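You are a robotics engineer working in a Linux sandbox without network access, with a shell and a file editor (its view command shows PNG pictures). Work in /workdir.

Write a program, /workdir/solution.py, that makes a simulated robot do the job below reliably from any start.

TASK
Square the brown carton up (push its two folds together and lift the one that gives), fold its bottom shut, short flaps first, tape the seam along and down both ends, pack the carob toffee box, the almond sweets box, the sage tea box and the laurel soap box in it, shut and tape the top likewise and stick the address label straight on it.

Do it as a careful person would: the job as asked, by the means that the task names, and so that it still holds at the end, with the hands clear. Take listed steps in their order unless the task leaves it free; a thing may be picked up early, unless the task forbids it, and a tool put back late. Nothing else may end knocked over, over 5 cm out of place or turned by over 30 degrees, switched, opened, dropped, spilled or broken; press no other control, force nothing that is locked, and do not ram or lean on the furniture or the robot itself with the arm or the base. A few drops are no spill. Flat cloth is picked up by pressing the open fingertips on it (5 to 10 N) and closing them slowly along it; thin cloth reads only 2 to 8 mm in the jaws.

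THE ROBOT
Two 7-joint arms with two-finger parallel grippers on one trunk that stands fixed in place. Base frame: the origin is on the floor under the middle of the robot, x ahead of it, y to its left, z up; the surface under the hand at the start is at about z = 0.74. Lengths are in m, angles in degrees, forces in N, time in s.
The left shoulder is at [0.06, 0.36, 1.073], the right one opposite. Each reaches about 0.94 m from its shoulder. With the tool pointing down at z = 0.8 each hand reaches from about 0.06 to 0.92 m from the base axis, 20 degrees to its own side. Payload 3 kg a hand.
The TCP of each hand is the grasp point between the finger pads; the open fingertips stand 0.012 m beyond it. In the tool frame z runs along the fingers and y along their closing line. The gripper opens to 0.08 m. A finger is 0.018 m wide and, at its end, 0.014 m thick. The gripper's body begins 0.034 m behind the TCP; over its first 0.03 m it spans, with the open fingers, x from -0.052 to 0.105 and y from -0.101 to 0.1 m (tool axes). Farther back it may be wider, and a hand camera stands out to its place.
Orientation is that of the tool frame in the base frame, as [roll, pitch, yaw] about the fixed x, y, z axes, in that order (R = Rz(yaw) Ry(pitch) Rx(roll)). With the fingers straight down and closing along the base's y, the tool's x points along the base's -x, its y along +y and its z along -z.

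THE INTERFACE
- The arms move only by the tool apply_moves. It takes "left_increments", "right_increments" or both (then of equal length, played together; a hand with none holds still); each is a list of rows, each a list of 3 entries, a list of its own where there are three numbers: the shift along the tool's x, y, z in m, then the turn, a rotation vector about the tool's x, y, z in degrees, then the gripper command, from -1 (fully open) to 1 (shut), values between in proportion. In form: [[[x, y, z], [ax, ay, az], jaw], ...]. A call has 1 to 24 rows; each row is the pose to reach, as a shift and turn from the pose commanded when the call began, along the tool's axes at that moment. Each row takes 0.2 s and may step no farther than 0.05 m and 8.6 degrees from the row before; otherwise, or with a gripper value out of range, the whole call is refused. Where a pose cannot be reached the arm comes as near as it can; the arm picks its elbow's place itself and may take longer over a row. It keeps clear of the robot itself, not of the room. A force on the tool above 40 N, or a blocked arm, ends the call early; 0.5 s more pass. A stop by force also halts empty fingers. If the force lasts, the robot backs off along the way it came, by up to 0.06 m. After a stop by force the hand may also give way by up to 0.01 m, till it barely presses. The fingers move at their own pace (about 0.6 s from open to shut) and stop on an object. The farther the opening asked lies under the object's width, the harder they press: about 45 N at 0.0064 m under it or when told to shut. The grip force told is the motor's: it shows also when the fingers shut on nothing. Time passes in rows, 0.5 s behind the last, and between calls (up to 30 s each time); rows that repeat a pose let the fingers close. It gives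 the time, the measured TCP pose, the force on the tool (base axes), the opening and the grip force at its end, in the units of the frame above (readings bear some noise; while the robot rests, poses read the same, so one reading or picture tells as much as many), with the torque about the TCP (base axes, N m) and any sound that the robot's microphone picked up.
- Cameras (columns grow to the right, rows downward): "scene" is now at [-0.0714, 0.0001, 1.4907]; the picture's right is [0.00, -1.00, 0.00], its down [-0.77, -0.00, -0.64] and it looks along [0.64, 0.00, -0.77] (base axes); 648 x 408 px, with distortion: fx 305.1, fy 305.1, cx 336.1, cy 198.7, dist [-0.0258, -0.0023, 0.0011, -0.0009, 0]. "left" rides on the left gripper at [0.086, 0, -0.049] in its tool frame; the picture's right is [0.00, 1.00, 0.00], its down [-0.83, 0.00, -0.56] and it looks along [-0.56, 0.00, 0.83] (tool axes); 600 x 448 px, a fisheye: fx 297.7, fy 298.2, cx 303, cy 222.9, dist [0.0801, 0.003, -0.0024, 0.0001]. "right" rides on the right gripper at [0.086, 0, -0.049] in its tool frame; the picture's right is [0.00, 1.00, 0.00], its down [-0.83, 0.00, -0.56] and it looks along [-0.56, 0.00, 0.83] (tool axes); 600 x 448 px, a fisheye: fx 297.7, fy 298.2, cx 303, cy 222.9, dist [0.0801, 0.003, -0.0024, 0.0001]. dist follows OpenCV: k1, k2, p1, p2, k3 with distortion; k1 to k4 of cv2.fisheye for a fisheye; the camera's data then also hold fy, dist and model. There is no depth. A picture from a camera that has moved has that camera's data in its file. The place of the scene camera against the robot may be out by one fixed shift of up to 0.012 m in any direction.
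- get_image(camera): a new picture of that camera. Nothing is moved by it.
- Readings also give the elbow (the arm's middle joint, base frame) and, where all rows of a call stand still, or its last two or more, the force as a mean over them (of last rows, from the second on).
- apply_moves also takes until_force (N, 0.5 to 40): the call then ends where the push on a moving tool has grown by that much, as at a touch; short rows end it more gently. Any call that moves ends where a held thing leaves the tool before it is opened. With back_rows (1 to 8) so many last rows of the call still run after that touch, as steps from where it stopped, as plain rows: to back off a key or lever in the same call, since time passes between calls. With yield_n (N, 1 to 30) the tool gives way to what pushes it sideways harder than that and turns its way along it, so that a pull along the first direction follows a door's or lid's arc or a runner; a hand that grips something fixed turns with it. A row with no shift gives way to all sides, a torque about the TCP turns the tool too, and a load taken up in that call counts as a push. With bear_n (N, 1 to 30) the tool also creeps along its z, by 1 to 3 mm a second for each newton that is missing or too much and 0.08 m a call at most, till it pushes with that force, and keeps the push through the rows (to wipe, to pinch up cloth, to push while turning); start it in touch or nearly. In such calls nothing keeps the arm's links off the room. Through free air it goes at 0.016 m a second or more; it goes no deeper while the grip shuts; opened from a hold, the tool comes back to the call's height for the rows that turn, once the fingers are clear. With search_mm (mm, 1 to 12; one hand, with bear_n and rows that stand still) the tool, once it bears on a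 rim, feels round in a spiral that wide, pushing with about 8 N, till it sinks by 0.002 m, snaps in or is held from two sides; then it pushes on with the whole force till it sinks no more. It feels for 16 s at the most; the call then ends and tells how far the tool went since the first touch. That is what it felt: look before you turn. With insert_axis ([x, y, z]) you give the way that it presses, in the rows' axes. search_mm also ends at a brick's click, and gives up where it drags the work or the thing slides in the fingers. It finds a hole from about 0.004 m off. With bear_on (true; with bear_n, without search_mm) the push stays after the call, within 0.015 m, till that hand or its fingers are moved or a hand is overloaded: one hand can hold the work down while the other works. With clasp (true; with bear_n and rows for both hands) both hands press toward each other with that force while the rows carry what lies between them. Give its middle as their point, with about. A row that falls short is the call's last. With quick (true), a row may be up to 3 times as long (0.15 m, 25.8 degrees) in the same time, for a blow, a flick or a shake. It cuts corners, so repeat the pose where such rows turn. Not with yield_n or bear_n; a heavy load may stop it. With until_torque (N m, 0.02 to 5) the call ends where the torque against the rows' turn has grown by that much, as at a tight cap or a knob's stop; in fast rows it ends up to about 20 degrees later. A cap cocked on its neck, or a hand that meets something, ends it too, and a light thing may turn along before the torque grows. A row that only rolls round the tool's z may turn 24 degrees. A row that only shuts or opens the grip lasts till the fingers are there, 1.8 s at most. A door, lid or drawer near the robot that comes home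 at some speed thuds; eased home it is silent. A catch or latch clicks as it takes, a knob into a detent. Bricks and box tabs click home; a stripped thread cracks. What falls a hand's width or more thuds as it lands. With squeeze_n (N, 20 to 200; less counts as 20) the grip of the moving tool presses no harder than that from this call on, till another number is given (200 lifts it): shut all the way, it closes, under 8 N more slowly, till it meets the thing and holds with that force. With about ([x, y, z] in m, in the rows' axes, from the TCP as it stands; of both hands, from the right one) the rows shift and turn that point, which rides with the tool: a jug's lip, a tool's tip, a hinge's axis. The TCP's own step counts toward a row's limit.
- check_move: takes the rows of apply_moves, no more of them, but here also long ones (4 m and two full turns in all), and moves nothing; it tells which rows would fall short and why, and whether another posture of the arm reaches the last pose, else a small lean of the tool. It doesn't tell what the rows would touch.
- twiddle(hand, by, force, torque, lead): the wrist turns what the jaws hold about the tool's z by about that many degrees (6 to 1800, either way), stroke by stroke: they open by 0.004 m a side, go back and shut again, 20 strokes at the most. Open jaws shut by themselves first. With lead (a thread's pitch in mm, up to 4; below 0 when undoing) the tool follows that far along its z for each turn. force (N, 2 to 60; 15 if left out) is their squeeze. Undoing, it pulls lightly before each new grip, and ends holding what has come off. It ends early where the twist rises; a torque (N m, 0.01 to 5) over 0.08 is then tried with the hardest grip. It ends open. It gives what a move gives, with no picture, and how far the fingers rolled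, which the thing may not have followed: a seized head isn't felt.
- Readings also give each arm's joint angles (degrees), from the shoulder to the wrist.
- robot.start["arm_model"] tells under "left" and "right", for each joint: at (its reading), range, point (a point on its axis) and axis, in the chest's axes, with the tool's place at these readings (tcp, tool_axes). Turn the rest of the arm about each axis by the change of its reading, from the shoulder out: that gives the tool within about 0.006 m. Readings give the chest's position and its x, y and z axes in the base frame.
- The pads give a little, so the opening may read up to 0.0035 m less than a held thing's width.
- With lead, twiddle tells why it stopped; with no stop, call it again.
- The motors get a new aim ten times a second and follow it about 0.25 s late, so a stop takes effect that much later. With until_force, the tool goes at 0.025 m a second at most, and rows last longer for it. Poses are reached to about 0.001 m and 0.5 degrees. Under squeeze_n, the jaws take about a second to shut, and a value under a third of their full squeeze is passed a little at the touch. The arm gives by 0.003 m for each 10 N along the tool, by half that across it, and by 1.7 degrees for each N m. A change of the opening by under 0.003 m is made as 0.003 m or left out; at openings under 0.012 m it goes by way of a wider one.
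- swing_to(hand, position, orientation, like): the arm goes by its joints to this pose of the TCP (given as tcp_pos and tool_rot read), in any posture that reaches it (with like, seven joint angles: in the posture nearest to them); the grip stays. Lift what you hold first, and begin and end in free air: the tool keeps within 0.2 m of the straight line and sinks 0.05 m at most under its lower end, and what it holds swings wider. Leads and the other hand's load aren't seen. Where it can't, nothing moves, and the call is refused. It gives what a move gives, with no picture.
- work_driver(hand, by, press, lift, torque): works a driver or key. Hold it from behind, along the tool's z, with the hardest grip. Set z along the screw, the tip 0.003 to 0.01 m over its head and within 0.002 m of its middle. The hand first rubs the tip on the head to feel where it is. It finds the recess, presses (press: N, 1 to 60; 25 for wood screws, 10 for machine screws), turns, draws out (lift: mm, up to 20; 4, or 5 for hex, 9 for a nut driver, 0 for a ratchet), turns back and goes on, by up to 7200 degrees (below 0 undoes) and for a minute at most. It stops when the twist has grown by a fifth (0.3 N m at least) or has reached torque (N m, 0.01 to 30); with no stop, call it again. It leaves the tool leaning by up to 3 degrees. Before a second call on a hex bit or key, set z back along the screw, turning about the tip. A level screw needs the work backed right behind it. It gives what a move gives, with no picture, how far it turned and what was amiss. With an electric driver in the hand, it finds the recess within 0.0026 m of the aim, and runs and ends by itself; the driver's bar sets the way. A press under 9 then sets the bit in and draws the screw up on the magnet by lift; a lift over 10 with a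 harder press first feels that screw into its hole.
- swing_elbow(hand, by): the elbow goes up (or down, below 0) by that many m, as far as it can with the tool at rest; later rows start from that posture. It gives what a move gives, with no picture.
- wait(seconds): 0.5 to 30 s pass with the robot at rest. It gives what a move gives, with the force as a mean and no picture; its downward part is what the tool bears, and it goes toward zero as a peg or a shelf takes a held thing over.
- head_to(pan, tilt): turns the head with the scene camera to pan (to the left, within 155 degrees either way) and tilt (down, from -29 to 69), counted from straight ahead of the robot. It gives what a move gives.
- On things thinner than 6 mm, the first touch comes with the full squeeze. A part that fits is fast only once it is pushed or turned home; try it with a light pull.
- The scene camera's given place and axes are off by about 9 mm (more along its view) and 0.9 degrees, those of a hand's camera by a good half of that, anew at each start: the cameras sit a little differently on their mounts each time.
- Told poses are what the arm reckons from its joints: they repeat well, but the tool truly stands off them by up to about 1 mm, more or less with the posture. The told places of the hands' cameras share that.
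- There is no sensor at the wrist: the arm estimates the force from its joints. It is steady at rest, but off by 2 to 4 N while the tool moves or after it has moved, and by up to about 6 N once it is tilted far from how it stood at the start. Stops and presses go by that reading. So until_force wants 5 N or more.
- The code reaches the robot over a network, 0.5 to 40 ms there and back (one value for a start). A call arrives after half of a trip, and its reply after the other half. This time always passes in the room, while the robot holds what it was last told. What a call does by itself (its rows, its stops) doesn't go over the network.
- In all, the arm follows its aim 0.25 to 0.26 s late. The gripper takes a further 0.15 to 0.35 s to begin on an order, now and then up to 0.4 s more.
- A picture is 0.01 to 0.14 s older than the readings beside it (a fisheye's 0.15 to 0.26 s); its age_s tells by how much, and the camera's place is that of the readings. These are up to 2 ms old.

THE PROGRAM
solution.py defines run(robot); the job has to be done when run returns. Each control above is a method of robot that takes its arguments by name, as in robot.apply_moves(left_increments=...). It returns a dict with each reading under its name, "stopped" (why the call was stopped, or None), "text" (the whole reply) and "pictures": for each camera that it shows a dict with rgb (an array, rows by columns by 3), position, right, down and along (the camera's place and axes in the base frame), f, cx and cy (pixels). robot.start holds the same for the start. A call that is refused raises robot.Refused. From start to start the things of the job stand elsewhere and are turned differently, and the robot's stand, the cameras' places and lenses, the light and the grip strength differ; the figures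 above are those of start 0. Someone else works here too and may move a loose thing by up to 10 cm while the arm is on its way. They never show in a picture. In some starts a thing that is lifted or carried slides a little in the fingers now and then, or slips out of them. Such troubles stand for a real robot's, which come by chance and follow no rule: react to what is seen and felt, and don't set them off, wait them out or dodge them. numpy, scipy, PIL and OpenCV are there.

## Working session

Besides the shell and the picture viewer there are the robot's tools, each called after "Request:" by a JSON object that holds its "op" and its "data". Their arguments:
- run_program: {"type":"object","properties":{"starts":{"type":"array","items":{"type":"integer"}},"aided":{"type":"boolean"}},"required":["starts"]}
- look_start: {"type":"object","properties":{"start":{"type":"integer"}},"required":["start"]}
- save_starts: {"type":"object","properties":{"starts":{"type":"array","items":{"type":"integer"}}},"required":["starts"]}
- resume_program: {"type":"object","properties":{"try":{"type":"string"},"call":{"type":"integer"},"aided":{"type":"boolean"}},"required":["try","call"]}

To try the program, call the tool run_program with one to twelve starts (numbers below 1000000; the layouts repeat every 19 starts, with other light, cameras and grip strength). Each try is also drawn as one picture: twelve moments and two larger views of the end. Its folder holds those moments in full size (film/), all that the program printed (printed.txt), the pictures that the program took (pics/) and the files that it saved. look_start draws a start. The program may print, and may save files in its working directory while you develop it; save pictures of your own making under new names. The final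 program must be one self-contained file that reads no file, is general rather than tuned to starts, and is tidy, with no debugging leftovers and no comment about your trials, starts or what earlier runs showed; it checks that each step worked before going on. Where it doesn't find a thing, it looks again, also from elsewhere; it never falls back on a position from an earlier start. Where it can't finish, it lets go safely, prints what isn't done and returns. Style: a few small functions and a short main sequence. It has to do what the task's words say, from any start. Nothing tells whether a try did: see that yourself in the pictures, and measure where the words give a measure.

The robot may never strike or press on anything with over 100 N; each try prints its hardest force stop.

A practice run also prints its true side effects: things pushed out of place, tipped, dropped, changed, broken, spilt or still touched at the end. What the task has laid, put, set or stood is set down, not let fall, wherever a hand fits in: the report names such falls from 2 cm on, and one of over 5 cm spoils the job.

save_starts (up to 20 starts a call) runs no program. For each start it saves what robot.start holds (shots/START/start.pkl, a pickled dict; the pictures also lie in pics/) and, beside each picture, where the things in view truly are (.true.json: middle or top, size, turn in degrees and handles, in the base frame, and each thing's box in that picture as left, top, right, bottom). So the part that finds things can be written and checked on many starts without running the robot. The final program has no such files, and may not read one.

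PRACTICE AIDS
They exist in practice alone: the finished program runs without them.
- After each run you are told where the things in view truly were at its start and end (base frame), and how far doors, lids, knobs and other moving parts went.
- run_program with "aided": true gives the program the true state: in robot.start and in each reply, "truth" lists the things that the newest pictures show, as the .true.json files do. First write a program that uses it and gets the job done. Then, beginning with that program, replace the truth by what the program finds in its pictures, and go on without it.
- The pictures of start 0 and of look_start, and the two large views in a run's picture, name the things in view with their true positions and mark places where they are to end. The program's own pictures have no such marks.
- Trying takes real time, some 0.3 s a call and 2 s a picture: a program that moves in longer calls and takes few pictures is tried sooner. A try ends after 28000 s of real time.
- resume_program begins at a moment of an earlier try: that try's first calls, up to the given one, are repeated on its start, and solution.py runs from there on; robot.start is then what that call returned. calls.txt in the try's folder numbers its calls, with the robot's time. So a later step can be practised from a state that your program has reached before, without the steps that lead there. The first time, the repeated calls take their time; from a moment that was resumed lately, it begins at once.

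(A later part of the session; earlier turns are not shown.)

```bash
cd /workdir && wc -l src/*.py && cat mk.sh && cat tmp/lib.py
```

```text
  151 src/arms.py
  145 src/camera.py
   55 src/dev.py
   68 src/devrun.py
  338 src/job.py
  231 src/layout.py
  100 src/motion.py
  136 src/reach.py
  134 src/scene.py
  139 src/sight.py
  260 src/strokes.py
 1757 total
#!/bin/bash
# mk.sh [stop step] [state.pkl] -> dev solution.py
cd /workdir; cat src/{motion,reach,arms,strokes,camera,sight,layout,scene,job,dev,devrun}.py > solution.py
python3 - "$@" >> solution.py <<'PY'
import sys,base64,pickle
a=sys.argv[1:]; print('STOP =',(int(a[0]) or None) if a else None)
print('RESUME =',repr(base64.b64encode(open(a[1],'rb').read()).decode()) if len(a)>1 else None)
if len(a)>1: print('call',pickle.load(open(a[1],'rb'))['call'],file=sys.stderr)
PY
[ -n "$EXTRA" ] && cat $EXTRA >> solution.py
python3 -m py_compile solution.py && python3 -m pyflakes solution.py 2>/dev/null | head
import json,glob,pickle,sys,os
exec(open('/workdir/src/motion.py').read()); exec(open('/workdir/src/reach.py').read()); exec(open('/workdir/src/camera.py').read()); exec(open('/workdir/src/arms.py').read())
np.set_printoptions(precision=4,suppress=True,linewidth=180)
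def shot(png):
    d=json.load(open(png[:-4]+'.json')); d['rgb']=cv2.imread(png)[:,:,::-1].copy(); return d
def view(png): return View(shot(png),png[:-4].split('_')[-1])
def ortho(v,o,ex,ey,xr,yr,res=.0005,grid=.02):
    xs=np.arange(xr[0],xr[1],res); ys=np.arange(yr[1],yr[0],-res)
    P=np.asarray(o)+xs[None,:,None]*np.asarray(ex)+ys[:,None,None]*np.asarray(ey)
    im=cv2.remap(v.rgb,v.pixels(P),None,cv2.INTER_LINEAR).astype(np.uint8)[:,:,::-1].copy()
    if grid:
        ov=im.copy()
        for g in np.arange(np.ceil(xr[0]/grid),xr[1]/grid):
            c=int(round((g*grid-xr[0])/res)); cv2.line(ov,(c,0),(c,im.shape[0]),(255,255,0),1); cv2.putText(im,'%d'%round(g*grid*1000),(c+2,10),0,.35,(0,255,255),1);cv2.putText(ov,'%d'%round(g*grid*1000),(c+2,10),0,.35,(0,255,255),1)
        for g in np.arange(np.ceil(yr[0]/grid),yr[1]/grid):
            c=int(round((yr[1]-g*grid)/res)); cv2.line(ov,(0,c),(im.shape[1],c),(255,255,0),1); cv2.putText(im,'%d'%round(g*grid*1000),(2,c-2),0,.35,(0,255,255),1);cv2.putText(ov,'%d'%round(g*grid*1000),(2,c-2),0,.35,(0,255,255),1)
        im=cv2.addWeighted(im,.75,ov,.25,0)
    return im
def lastrun(): return sorted(glob.glob('/workdir/runs/*'))[-1]
def runpics(d=None,pat=''): return [f for f in sorted(glob.glob((d or lastrun())+'/pics/*'+pat+'.png')) if '/000_' not in f]
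exec(open('/workdir/src/strokes.py').read())

S0=pickle.load(open('/workdir/shots/2/start.pkl','rb'))
class Dry:
    def __init__(s): s.start=S0
    def wait(s,**k): return dict(S0)
def dry(ql=None,qr=None):
    a=Arms(Dry())
    for h,q in (('left',ql),('right',qr)):
        if q is not None:
            a.reading[h+'_joint angles']=list(q); p,R=a.links[h].forward(np.array(q,float)[None])[:2]; a.aimed[h]=pose(p[0],R[0])
    return a
def leaflet(x,y,yaw=0): return (pose([x,y,.74],turn(Z,yaw))@pose([.068,0,.133],turn(Y,27)),np.array([.003,.21,.15]))
def from_run(run,n):
    log=pickle.load(open(glob.glob('/workdir/runs/%03d_*'%run)[0]+'/log.pkl','rb')); o=[l for l in log if l[0]<=n and 't' in l[2]][-1][2]
    return dry(o['left_joint angles'],o['right_joint angles'])
def trace(a,h,steps,q=None):
    L=a.links[h]; q=(a.joints(h) if q is None else np.array(q,float))[None]
    p,R=L.forward(q)[:2]; last=pose(p[0],R[0])
    for st in steps:
        if h in st:
            t,m=L.follow(q,[last,st[h]],[]); q=t[:,-1]; last=st[h]; print(h,last[:3,3].round(3),q[0].round(),m.round(2))
exec(open('/workdir/src/sight.py').read()); exec(open('/workdir/src/layout.py').read())
def truth(n):
    T={}
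    for c in ('scene','left','right'):
        t=json.load(open(f'/workdir/shots/{n}/pics/000_{c}.true.json')); t=t if isinstance(t,list) else t.get('things',t); T.update({x['name']:x for x in t})
    return T
def err(P,t,off=0,mod=360):
    if P is None: return 'NONE'
    if t is None: return '?%.2f,%.2f,%d'%(*P[:2,3],bearing(P[:,0]))
    return '%d,%d,%d'%(*np.round((P[:2,3]-t['centre'][:2])*1000),round((bearing(P[:,0])-t['yaw']-off+mod/2)%mod-mod/2))
def parts(L,q,path,blocks=()):
    out=[]; k=0
    for k,(A,B) in enumerate(zip(path,path[1:])):
        d,an=gap(A,B); c=int(np.ceil(max(d/.03,an/6)))
        for i in range(c):
            b=q; q,miss=L.toward(q,blend(A,B,(i+1)/c),3); bl=L.balls(q); arm,hand=bl[:,:13],bl[:,13:]
            out.append((k+1,np.column_stack([(np.minimum(q-L.limits[0],L.limits[1]-q)-1)/15,1-miss/.002,clearance(arm,ROOM+list(blocks))/.04,clearance(hand,list(blocks))/.02,apart(arm[:,:5],hand)/.03,2-np.abs(q-b).max(1)/18]),q))
    return out
NM=['j1','j2','j3','j4','j5','j6','j7','miss','room','hand','self','jump']
def why(L,path,blocks=(),count=400):
    q=L.postures(path[0],count)
    if not len(q): return -9,'none'
    o=parts(L,q,path,blocks); M=np.array([x[1] for x in o]); best=M.min((0,2)).argmax(); m=M[:,best]; t,c=np.unravel_index(m.argmin(),m.shape)
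    return max(m.min(),-9),'%s@%d'%(NM[c],o[t][0])
def duo(a,steps,blocks=(),count=300):
    """best joint mark ignoring the approach, with the reason"""
    res={}
    for h,L in a.links.items():
        path=[[s[h] for s in steps if h in s][0]]
        for s in steps: path.append(s.get(h,path[-1]))
        q=L.postures(path[0],count)
        if not len(q): return -9,h[0]+':none'
        tr,m=L.follow(q,path,list(blocks)); k=np.argsort(-m)[:20]
        if m.max()<0: w=why(L,path,blocks,count); return w[0],h[0]+':'+w[1]
        res[h]=(L.balls(tr[k]),m[k],tr[k],path)
    l,r=res['left'],res['right']; D=apart(l[0][:,None],r[0][None]); B=(D.min(-1)+.01)/.04
    M=np.minimum(np.minimum.outer(l[1],r[1]),B); i,j=np.unravel_index(M.argmax(),M.shape)
    if B[i,j]<=M[i,j]:
        t=D[i,j].argmin(); d=np.linalg.norm(l[0][i,t,:,None,:3]-r[0][j,t,None,:,:3],axis=-1)-l[0][i,t,:,None,3]-r[0][j,t,None,:,3]
        return M[i,j],'b@%d:%d-%d'%(t,*np.unravel_index(d.argmin(),d.shape))
    h,k=('left',i) if l[1][i]<r[1][j] else ('right',j)
    o=parts(a.links[h],res[h][2][k,:1],res[h][3],blocks); Mm=np.array([x[1][0] for x in o]); t,c=np.unravel_index(Mm.argmin(),Mm.shape)
    return M[i,j],'%s:%s@%d'%(h[0],NM[c],o[t][0])
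def restore(run,k,call=None):
    st=pickle.load(open(f'/workdir/runs/{run}/state{k:02d}.pkl','rb')); log=pickle.load(open(f'/workdir/runs/{run}/log.pkl','rb'))
    o=[l for l in log if l[0]<=(call or st['call']) and 't' in l[2]][-1][2]
    class D:
        start=st['first']
        def wait(s,**k): return dict(o)
    a=Arms(D()); a.blocks=st['blocks']; return a,st['scene']
def blame(a,steps,touched=('carton',)):
    for name,bl in a.blocks.items():
        if name not in touched:
            c=float(clearance(swept(steps),bl))
            if c<.03: print('  near',name,round(c,3))
    print('  duo',duo(a,steps,blocks_without(a,*touched)))
```

```bash
cd /workdir && cat src/job.py
```

```text
CARRY = 0.97
BOTTOM_UP, TOP_UP = partial(standing, ON_FLAPS, 0), partial(standing, ON_BOTTOM, 90)
UPRIGHT, SPLAYED, CREASED = (90, 0, 0, 0, 0), (90, -48, 0, -48, 0), (90, -46, 30, -46, 30)
HALF_SHUT, FOLDED, SHUT = (90, -46, 55, -46, 55), (90, 44, 86, 44, 86), (90, 90, 90, 90, 90)


def set_down(scene, steps, jaw, height, force):
    """Lowers what a hand holds till it stands, and lets go of it."""
    arms, hand = scene.arms, scene.holder
    arms.play(steps[:-1])
    arms.glide(hand, CREEP, steps[-1][hand], until_force=force)
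    scene.hold()
    arms.play(releasing(hand, arms.aimed[hand], jaw, height))
    arms.settle()


def put_on_table(scene):
    """Puts the held box or tape gun at its place."""
    name, hand = scene.held, scene.holder
    scene.places[name] = scene.homes[name]
    grips = box_grips(scene.places[name]) if name in BOXES else [scene.places[name] @ GRIP]
    courses = [lowering(hand, hovering(grip, -0.001), CARRY) for grip in grips]
    set_down(scene, courses[scene.arms.ready(*courses)], 0.078 if name in BOXES else 0.05, 0.9, 10)
    scene.find(name, scene.view(hand))


def let_go(scene):
    """After a mishap the hands back off and put down what they still hold."""
    if scene.held not in (None, "label") and scene.arms.width(scene.holder) < 0.012:
        scene.hold()
    scene.arms.back_off(scene.holder)
    if scene.held not in (None, "label"):
        put_on_table(scene)
    scene.arms.withdraw()


def insist(step, scene, *given):
    """Makes a step, and makes it again after a mishap."""
    for tries in range(4):
        try:
            if tries:
                let_go(scene)
            return step(scene, *given)
        except Failed as trouble:
            print(trouble)
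    raise GivenUp


def free_box(scene, name):
    """Slides a box away from whatever leaves the hand no room to take it."""
    arms = scene.arms
    for _ in range(3):
        if grip_room(blocks_without(arms, name), scene.places[name]) > 0.008:
            return
        shift, yaws = choose_nudge(arms, scene.table, name, scene.places[name])
        ways = [(hand, yaw) for hand in HANDS for yaw in yaws]
        hand, yaw = ways[scene.at_thing(name, lambda: [nudging(hand, scene.places[name], shift, yaw) for hand, yaw in ways])]
        arms.play(nudging(hand, scene.places[name], shift, yaw))
        arms.settle()
        scene.find(name, scene.view(hand))


def take_box(scene, name, goal):
    """Picks a box up, if possible so that the hand can go straight on to a goal."""
    def picking(hand, k):
        grip = box_grips(scene.places[name])[k]
        return grasping(hand, grip, 0.078) + lifting(hand, grip, CARRY)

    arms = scene.arms
    if name not in arms.blocks:
        scene.find(name)
    free_box(scene, name)
    ways = [(hand, k, lowering(hand, goal, CARRY)) for hand in HANDS for k in (0, 1)]
    direct = [(hand, k, rest) for hand, k, rest in ways if arms.plan(picking(hand, k) + rest, [name, "carton"])[0] > 0]
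    ways = direct or [(hand, k, []) for hand, k, rest in ways if arms.plan(rest, [name, "carton"])[0] > 0]
    check(ways, f"no hand can bring the {name} to its place")
    hand, k, _ = ways[scene.at_thing(name, lambda: [picking(hand, k) + rest for hand, k, rest in ways])]
    arms.play(picking(hand, k)[:-2], squeeze_n=20)
    check(abs(arms.width(hand) - BOXES[name][1]) < 0.006, f"the {name} is not in the hand")
    scene.hold(name, hand)
    scene.homes[name] = scene.places[name]
    arms.play(picking(hand, k)[-2:])


def park_box(scene, name):
    spots = parking_spots(scene.arms, scene.table, name, scene.needed, scene.bench)
    spot = next((B for B in spots[:30] if scene.arms.plan(lowering("left", box_grips(B)[1], CARRY), [name])[0] > 0), None)
    check(spot is not None, f"there is no room for the {name}")
    take_box(scene, name, box_grips(spot)[1])
    scene.homes[name] = spot
    put_on_table(scene)


def clear_boxes(scene):
    """Parks the boxes that stand where the carton or the hands are to go."""
    blocks = scene.arms.blocks
    for name in sorted(set(BOXES) & set(blocks), key=lambda name: -grip_room(blocks_without(scene.arms, name), scene.places[name])):
        if clearance(scene.needed, blocks[name]) < 0.012:
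            insist(park_box, scene, name)


def work(scene, courses, *states, goal=None, play=Arms.play):
    """Goes through one of some courses on the carton, then looks whether it is in one of the states that this leads to or as it was."""
    clear_boxes(scene)
    steps = scene.at_carton(courses)
    before = scene.shape, scene.angles
    scene.expect(scene.carton, before, *states)
    play(scene.arms, steps)
    scene.arms.settle()
    scene.expect(scene.carton if goal is None else goal, *states, before)
    scene.look()


def look_around(scene):
    scene.survey()
    scene.calibrate()
    scene.survey()


def choose_places(scene):
    """The weaker the jaws, the farther the tape gun has to lean back to press on a wall without prying them open."""
    arms = scene.arms
    arms.play(way("right", EASY, arms.aimed["right"], jaw=0), squeeze_n=200)
    arms.settle()
    lean = np.interp(arms.reading["right_gripper_force"], [24, 28, 33], [-32, -22, 0])
    scene.bench, scene.lean = choose_bench(arms, scene.table, scene.places, lean)


def lay_out(scene):
    """Makes room, and drags the flat carton to where both hands can work on it."""
    arms = scene.arms
    goal, route = choose_opening(arms, scene.table, scene.carton, scene.bench), []
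    for _ in range(7):
        if len(route) < 2 or not close(scene.carton, route[0], 0.03, 10):
            route = [scene.carton] if close(scene.carton, goal, 0.012, 4) else choose_route(arms, scene.table, scene.carton, goal)
            scene.needed = needed_room(route, scene.bench)
        if len(route) == 1:
            return
        route = route[1:]
        work(scene, lambda: drags(scene.carton, route[0]), (lying, [2]), goal=route[0])
    raise Failed("the carton does not follow the hands")


def roll(arms, steps):
    """Rolls the carton over, with the hands as much closer together as it takes to feel a firm hold."""
    def squeeze():
        return (arms.force("right") - arms.force("left")) @ line / 2

    line = unit(steps[3]["right"][:3, 3] - steps[3]["left"][:3, 3])
    arms.play(steps[:3])
    rest = squeeze()
    arms.play(steps[3:4])
    closer = np.clip((13 + rest - squeeze()) / 4000, 0, 0.004) * line
    arms.play([{**step, "left": shifted(step["left"], closer), "right": shifted(step["right"], -closer)} for step in steps[3:]])


def rim(scene):
    return at_level(scene.carton, BOTTOM_RIM if scene.shape is BOTTOM_UP else TOP_RIM)


def bring_to_bench(scene):
    for _ in range(3):
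        if close(scene.carton, scene.bench, 0.012, 4) and abs(scene.angles[0] - 90) < 5:
            return
        work(scene, lambda: [both(carrying, rim(scene), at_level(scene.bench, rim(scene)[2, 3]))], (scene.shape, UPRIGHT),
             goal=scene.bench, play=partial(Arms.play, squeeze_n=20))
    raise Failed("the carton does not follow the hands")


def square_up(scene):
    """Opens the flat carton into a tube and stands that bottom up."""
    for _ in range(7):
        if scene.shape is BOTTOM_UP:
            return bring_to_bench(scene)
        if scene.angles[0] < 15:
            work(scene, lambda: [opening(scene.carton)], (lying, [24]), (lying, [50]))
        elif scene.angles[0] < 63:
            work(scene, lambda: [overbending(scene.carton, scene.angles[0])], (lying, [76]), (lying, [50]))
        else:
            work(scene, lambda: standing_up(scene.carton, scene.angles[0]), (BOTTOM_UP, UPRIGHT), play=roll)
    raise Failed("the carton does not stay square")


def turn_over(scene):
    for _ in range(5):
        if scene.shape is TOP_UP:
            return bring_to_bench(scene)
        quarter = int(scene.shape is on_end)
        state, goal = [((on_end, ()), scene.bench @ pose(-0.035 * X)), ((TOP_UP, UPRIGHT), scene.bench)][quarter]
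        work(scene, lambda: turning_over(scene.carton, scene.bench, quarter), state, goal=goal, play=roll)
    raise Failed("the carton does not turn over")


def splay(scene):
    work(scene, lambda: [both(splaying, rim(scene))], (scene.shape, SPLAYED))
    check(max(scene.angles[1::2]) < -30, "the long flaps do not stay out of the way")


def fold_short_flaps(scene):
    if scene.shape is BOTTOM_UP:
        work(scene, lambda: [both(creasing, rim(scene))], (scene.shape, CREASED))
    work(scene, lambda: [both(short_folding, rim(scene), 0.014 if scene.shape is BOTTOM_UP else 0.005)], (scene.shape, HALF_SHUT))
    check(min(scene.angles[2::2]) > 35 and abs(scene.angles[0] - 90) < 8, "the short flaps do not stay folded")


def fold_long_flaps(scene):
    work(scene, lambda: [long_folding(rim(scene))], (scene.shape, FOLDED))
    check(min(scene.angles[1::2]) > 25, "the long flaps do not stay folded")


class Strip:
    """Leads the tape gun over the carton and feels with its roller where the walls and the top really are."""

    def __init__(self, arms, C, lean, grip):
        self.arms, self.C, self.lean, self.grip, self.rest = arms, C, lean, grip, None

    def play(self, *stages):
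        for stage in stages:
            self.arms.play(taping(self.C, self.lean, self.grip)[stage])

    def roller(self):
        return placed(self.arms.aimed["right"] @ np.linalg.inv(self.grip), ROLLER)

    def senses(self):
        return np.r_[self.arms.force("right") / 1.5, np.array(self.arms.reading["right_torque"]) / 0.12, self.arms.width("right")]

    def push(self, normal):
        """The push on the roller, from force and torque; weak jaws that give way to it count as more of it."""
        normal, change = self.C[:3, :3] @ normal, self.senses() - self.rest
        each = np.r_[normal / 1.5, np.cross(self.roller() - self.arms.aimed["right"][:3, 3], normal) / 0.12]
        return change[:6] @ each / (each @ each) + 4000 * change[6]

    def feel(self, step, done, place):
        """Steps on till something is felt, and takes the roller to be at a place along that way then."""
        for _ in range(20):
            if done():
                axis = np.abs(unit(step))
                self.C = self.C @ pose(axis * (placed(np.linalg.inv(self.C), self.roller()) - place))
                return
            self.arms.play(way("right", CREEP, shifted(self.arms.aimed["right"], self.C[:3, :3] @ step)))
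        raise Failed("the tape gun does not meet the carton")

    def press(self, normal, stage, push, place):
        """Presses the roller on a face and rolls along it; tells whether tape was heard to come off the roll."""
        self.arms.heard = ""
        self.feel(-0.002 * normal, lambda: self.push(normal) > push, place)
        self.play(stage)
        return "rip" in self.arms.heard

    def lay(self):
        height = self.C[2, 3]
        self.play("near", "before")
        self.rest = self.senses()
        check(any(self.play("before") or self.press(-X, "up", push, -0.11) for push in (6.5, 9, 12)), "the tape does not stick")
        self.feel(0.004 * Z, lambda: self.push(-X) < 3.5, 0.015)
        self.play("onto")
        self.rest = self.senses()
        self.feel(-0.0015 * Z, lambda: self.push(Z) > 6, 0.0115)
        longer = self.C[2, 3] - height
        self.C, self.grip = self.C @ pose([np.sin(np.radians(10 - self.lean)) * longer, 0, -longer]), pose(-longer * X) @ self.grip
        self.play("start", "along", "over")
        self.rest = self.senses()
        down = any(self.press(X, "down", push, 0.11) for push in (6.5, 9, 12))
        self.play("cut", "away")
        check(down, "the tape does not go down the end")


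def take_gun(scene):
    arms = scene.arms
    if "tape gun" not in arms.blocks:
        scene.find("tape gun")
    scene.at_thing("tape gun", lambda: [taking_gun(scene.places["tape gun"])])
    steps = taking_gun(scene.places["tape gun"])
    arms.play(steps[:-2], squeeze_n=200)
    check(0.018 < arms.width("right") < 0.026, "the tape gun is not in the hand")
    scene.hold("tape gun", "right", GRIP)
    scene.homes.setdefault("tape gun", scene.places["tape gun"])
    arms.play(steps[-2:])


def tape(scene):
    take_gun(scene)
    scene.at_carton(lambda: [sum(taping(rim(scene), scene.lean, scene.grip).values(), [])])
    Strip(scene.arms, rim(scene), scene.lean, scene.grip).lay()
    scene.expect(scene.carton, (scene.shape, SHUT), (scene.shape, FOLDED))
    scene.arms.settle()
    scene.look()
    check(min(scene.angles[1::2]) > 80, "the tape does not hold the flaps down")


def return_gun(scene):
    if not scene.held:
        scene.find("tape gun")
        if close(scene.places["tape gun"], scene.homes["tape gun"], 0.045, 25):
            return
        take_gun(scene)
    put_on_table(scene)


def pack_box(scene, name, end, under):
    def course():
        goal = at_level(scene.carton, max(0.8, TABLE + 0.01 + under + BOXES[name][2])) @ pose([end * 0.042, 0, 0], aim(-Z, -end * X))
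        return lowering(scene.holder or "left", goal, CARRY)

    if name not in scene.arms.blocks:
        scene.find(name)
    if (np.abs(placed(np.linalg.inv(scene.carton), scene.places[name][:3, 3])[:2]) < [LONG, WIDE]).all():
        return scene.arms.blocks.pop(name)
    take_box(scene, name, course()[-1]["left"])
    set_down(scene, scene.at_carton(lambda: [course()]), 0.062, CARRY, 25)


def pack(scene):
    scene.arms.withdraw()
    stacks = {1: 0, -1: 0}
    for name, end in zip(BOXES, (1, -1, 1, -1)):
        insist(pack_box, scene, name, end, stacks[end])
        stacks[end] += BOXES[name][2]


def stick_label(scene):
    def sticking_courses(hand, side):
        frames = [rim(scene) @ level(0, n, 0.002, yaw) for n in (0.036, -0.036) for yaw in (0, 180)]
        return [sticking(hand, F, side) for F in frames]

    arms = scene.arms
    ways = [(hand, side) for hand in HANDS for side in (1, -1)]
    ways = [(hand, side) for hand, side in ways if any(arms.plan(steps, ["carton"])[0] > 0 for steps in sticking_courses(hand, side))]
    check(ways, "no hand can bring the label to the carton")
    hand, side = ways[scene.at_thing("label", lambda: [peeling(hand, scene.places["label"], side) for hand, side in ways])]
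    arms.play(peeling(hand, scene.places["label"], side), squeeze_n=20)
    arms.play(scene.at_carton(lambda: sticking_courses(hand, side)))


STEPS = [look_around, choose_places, lay_out, square_up, splay, fold_short_flaps, fold_long_flaps, tape, return_gun, turn_over,
         splay, pack, fold_short_flaps, fold_long_flaps, tape, return_gun, stick_label]
```

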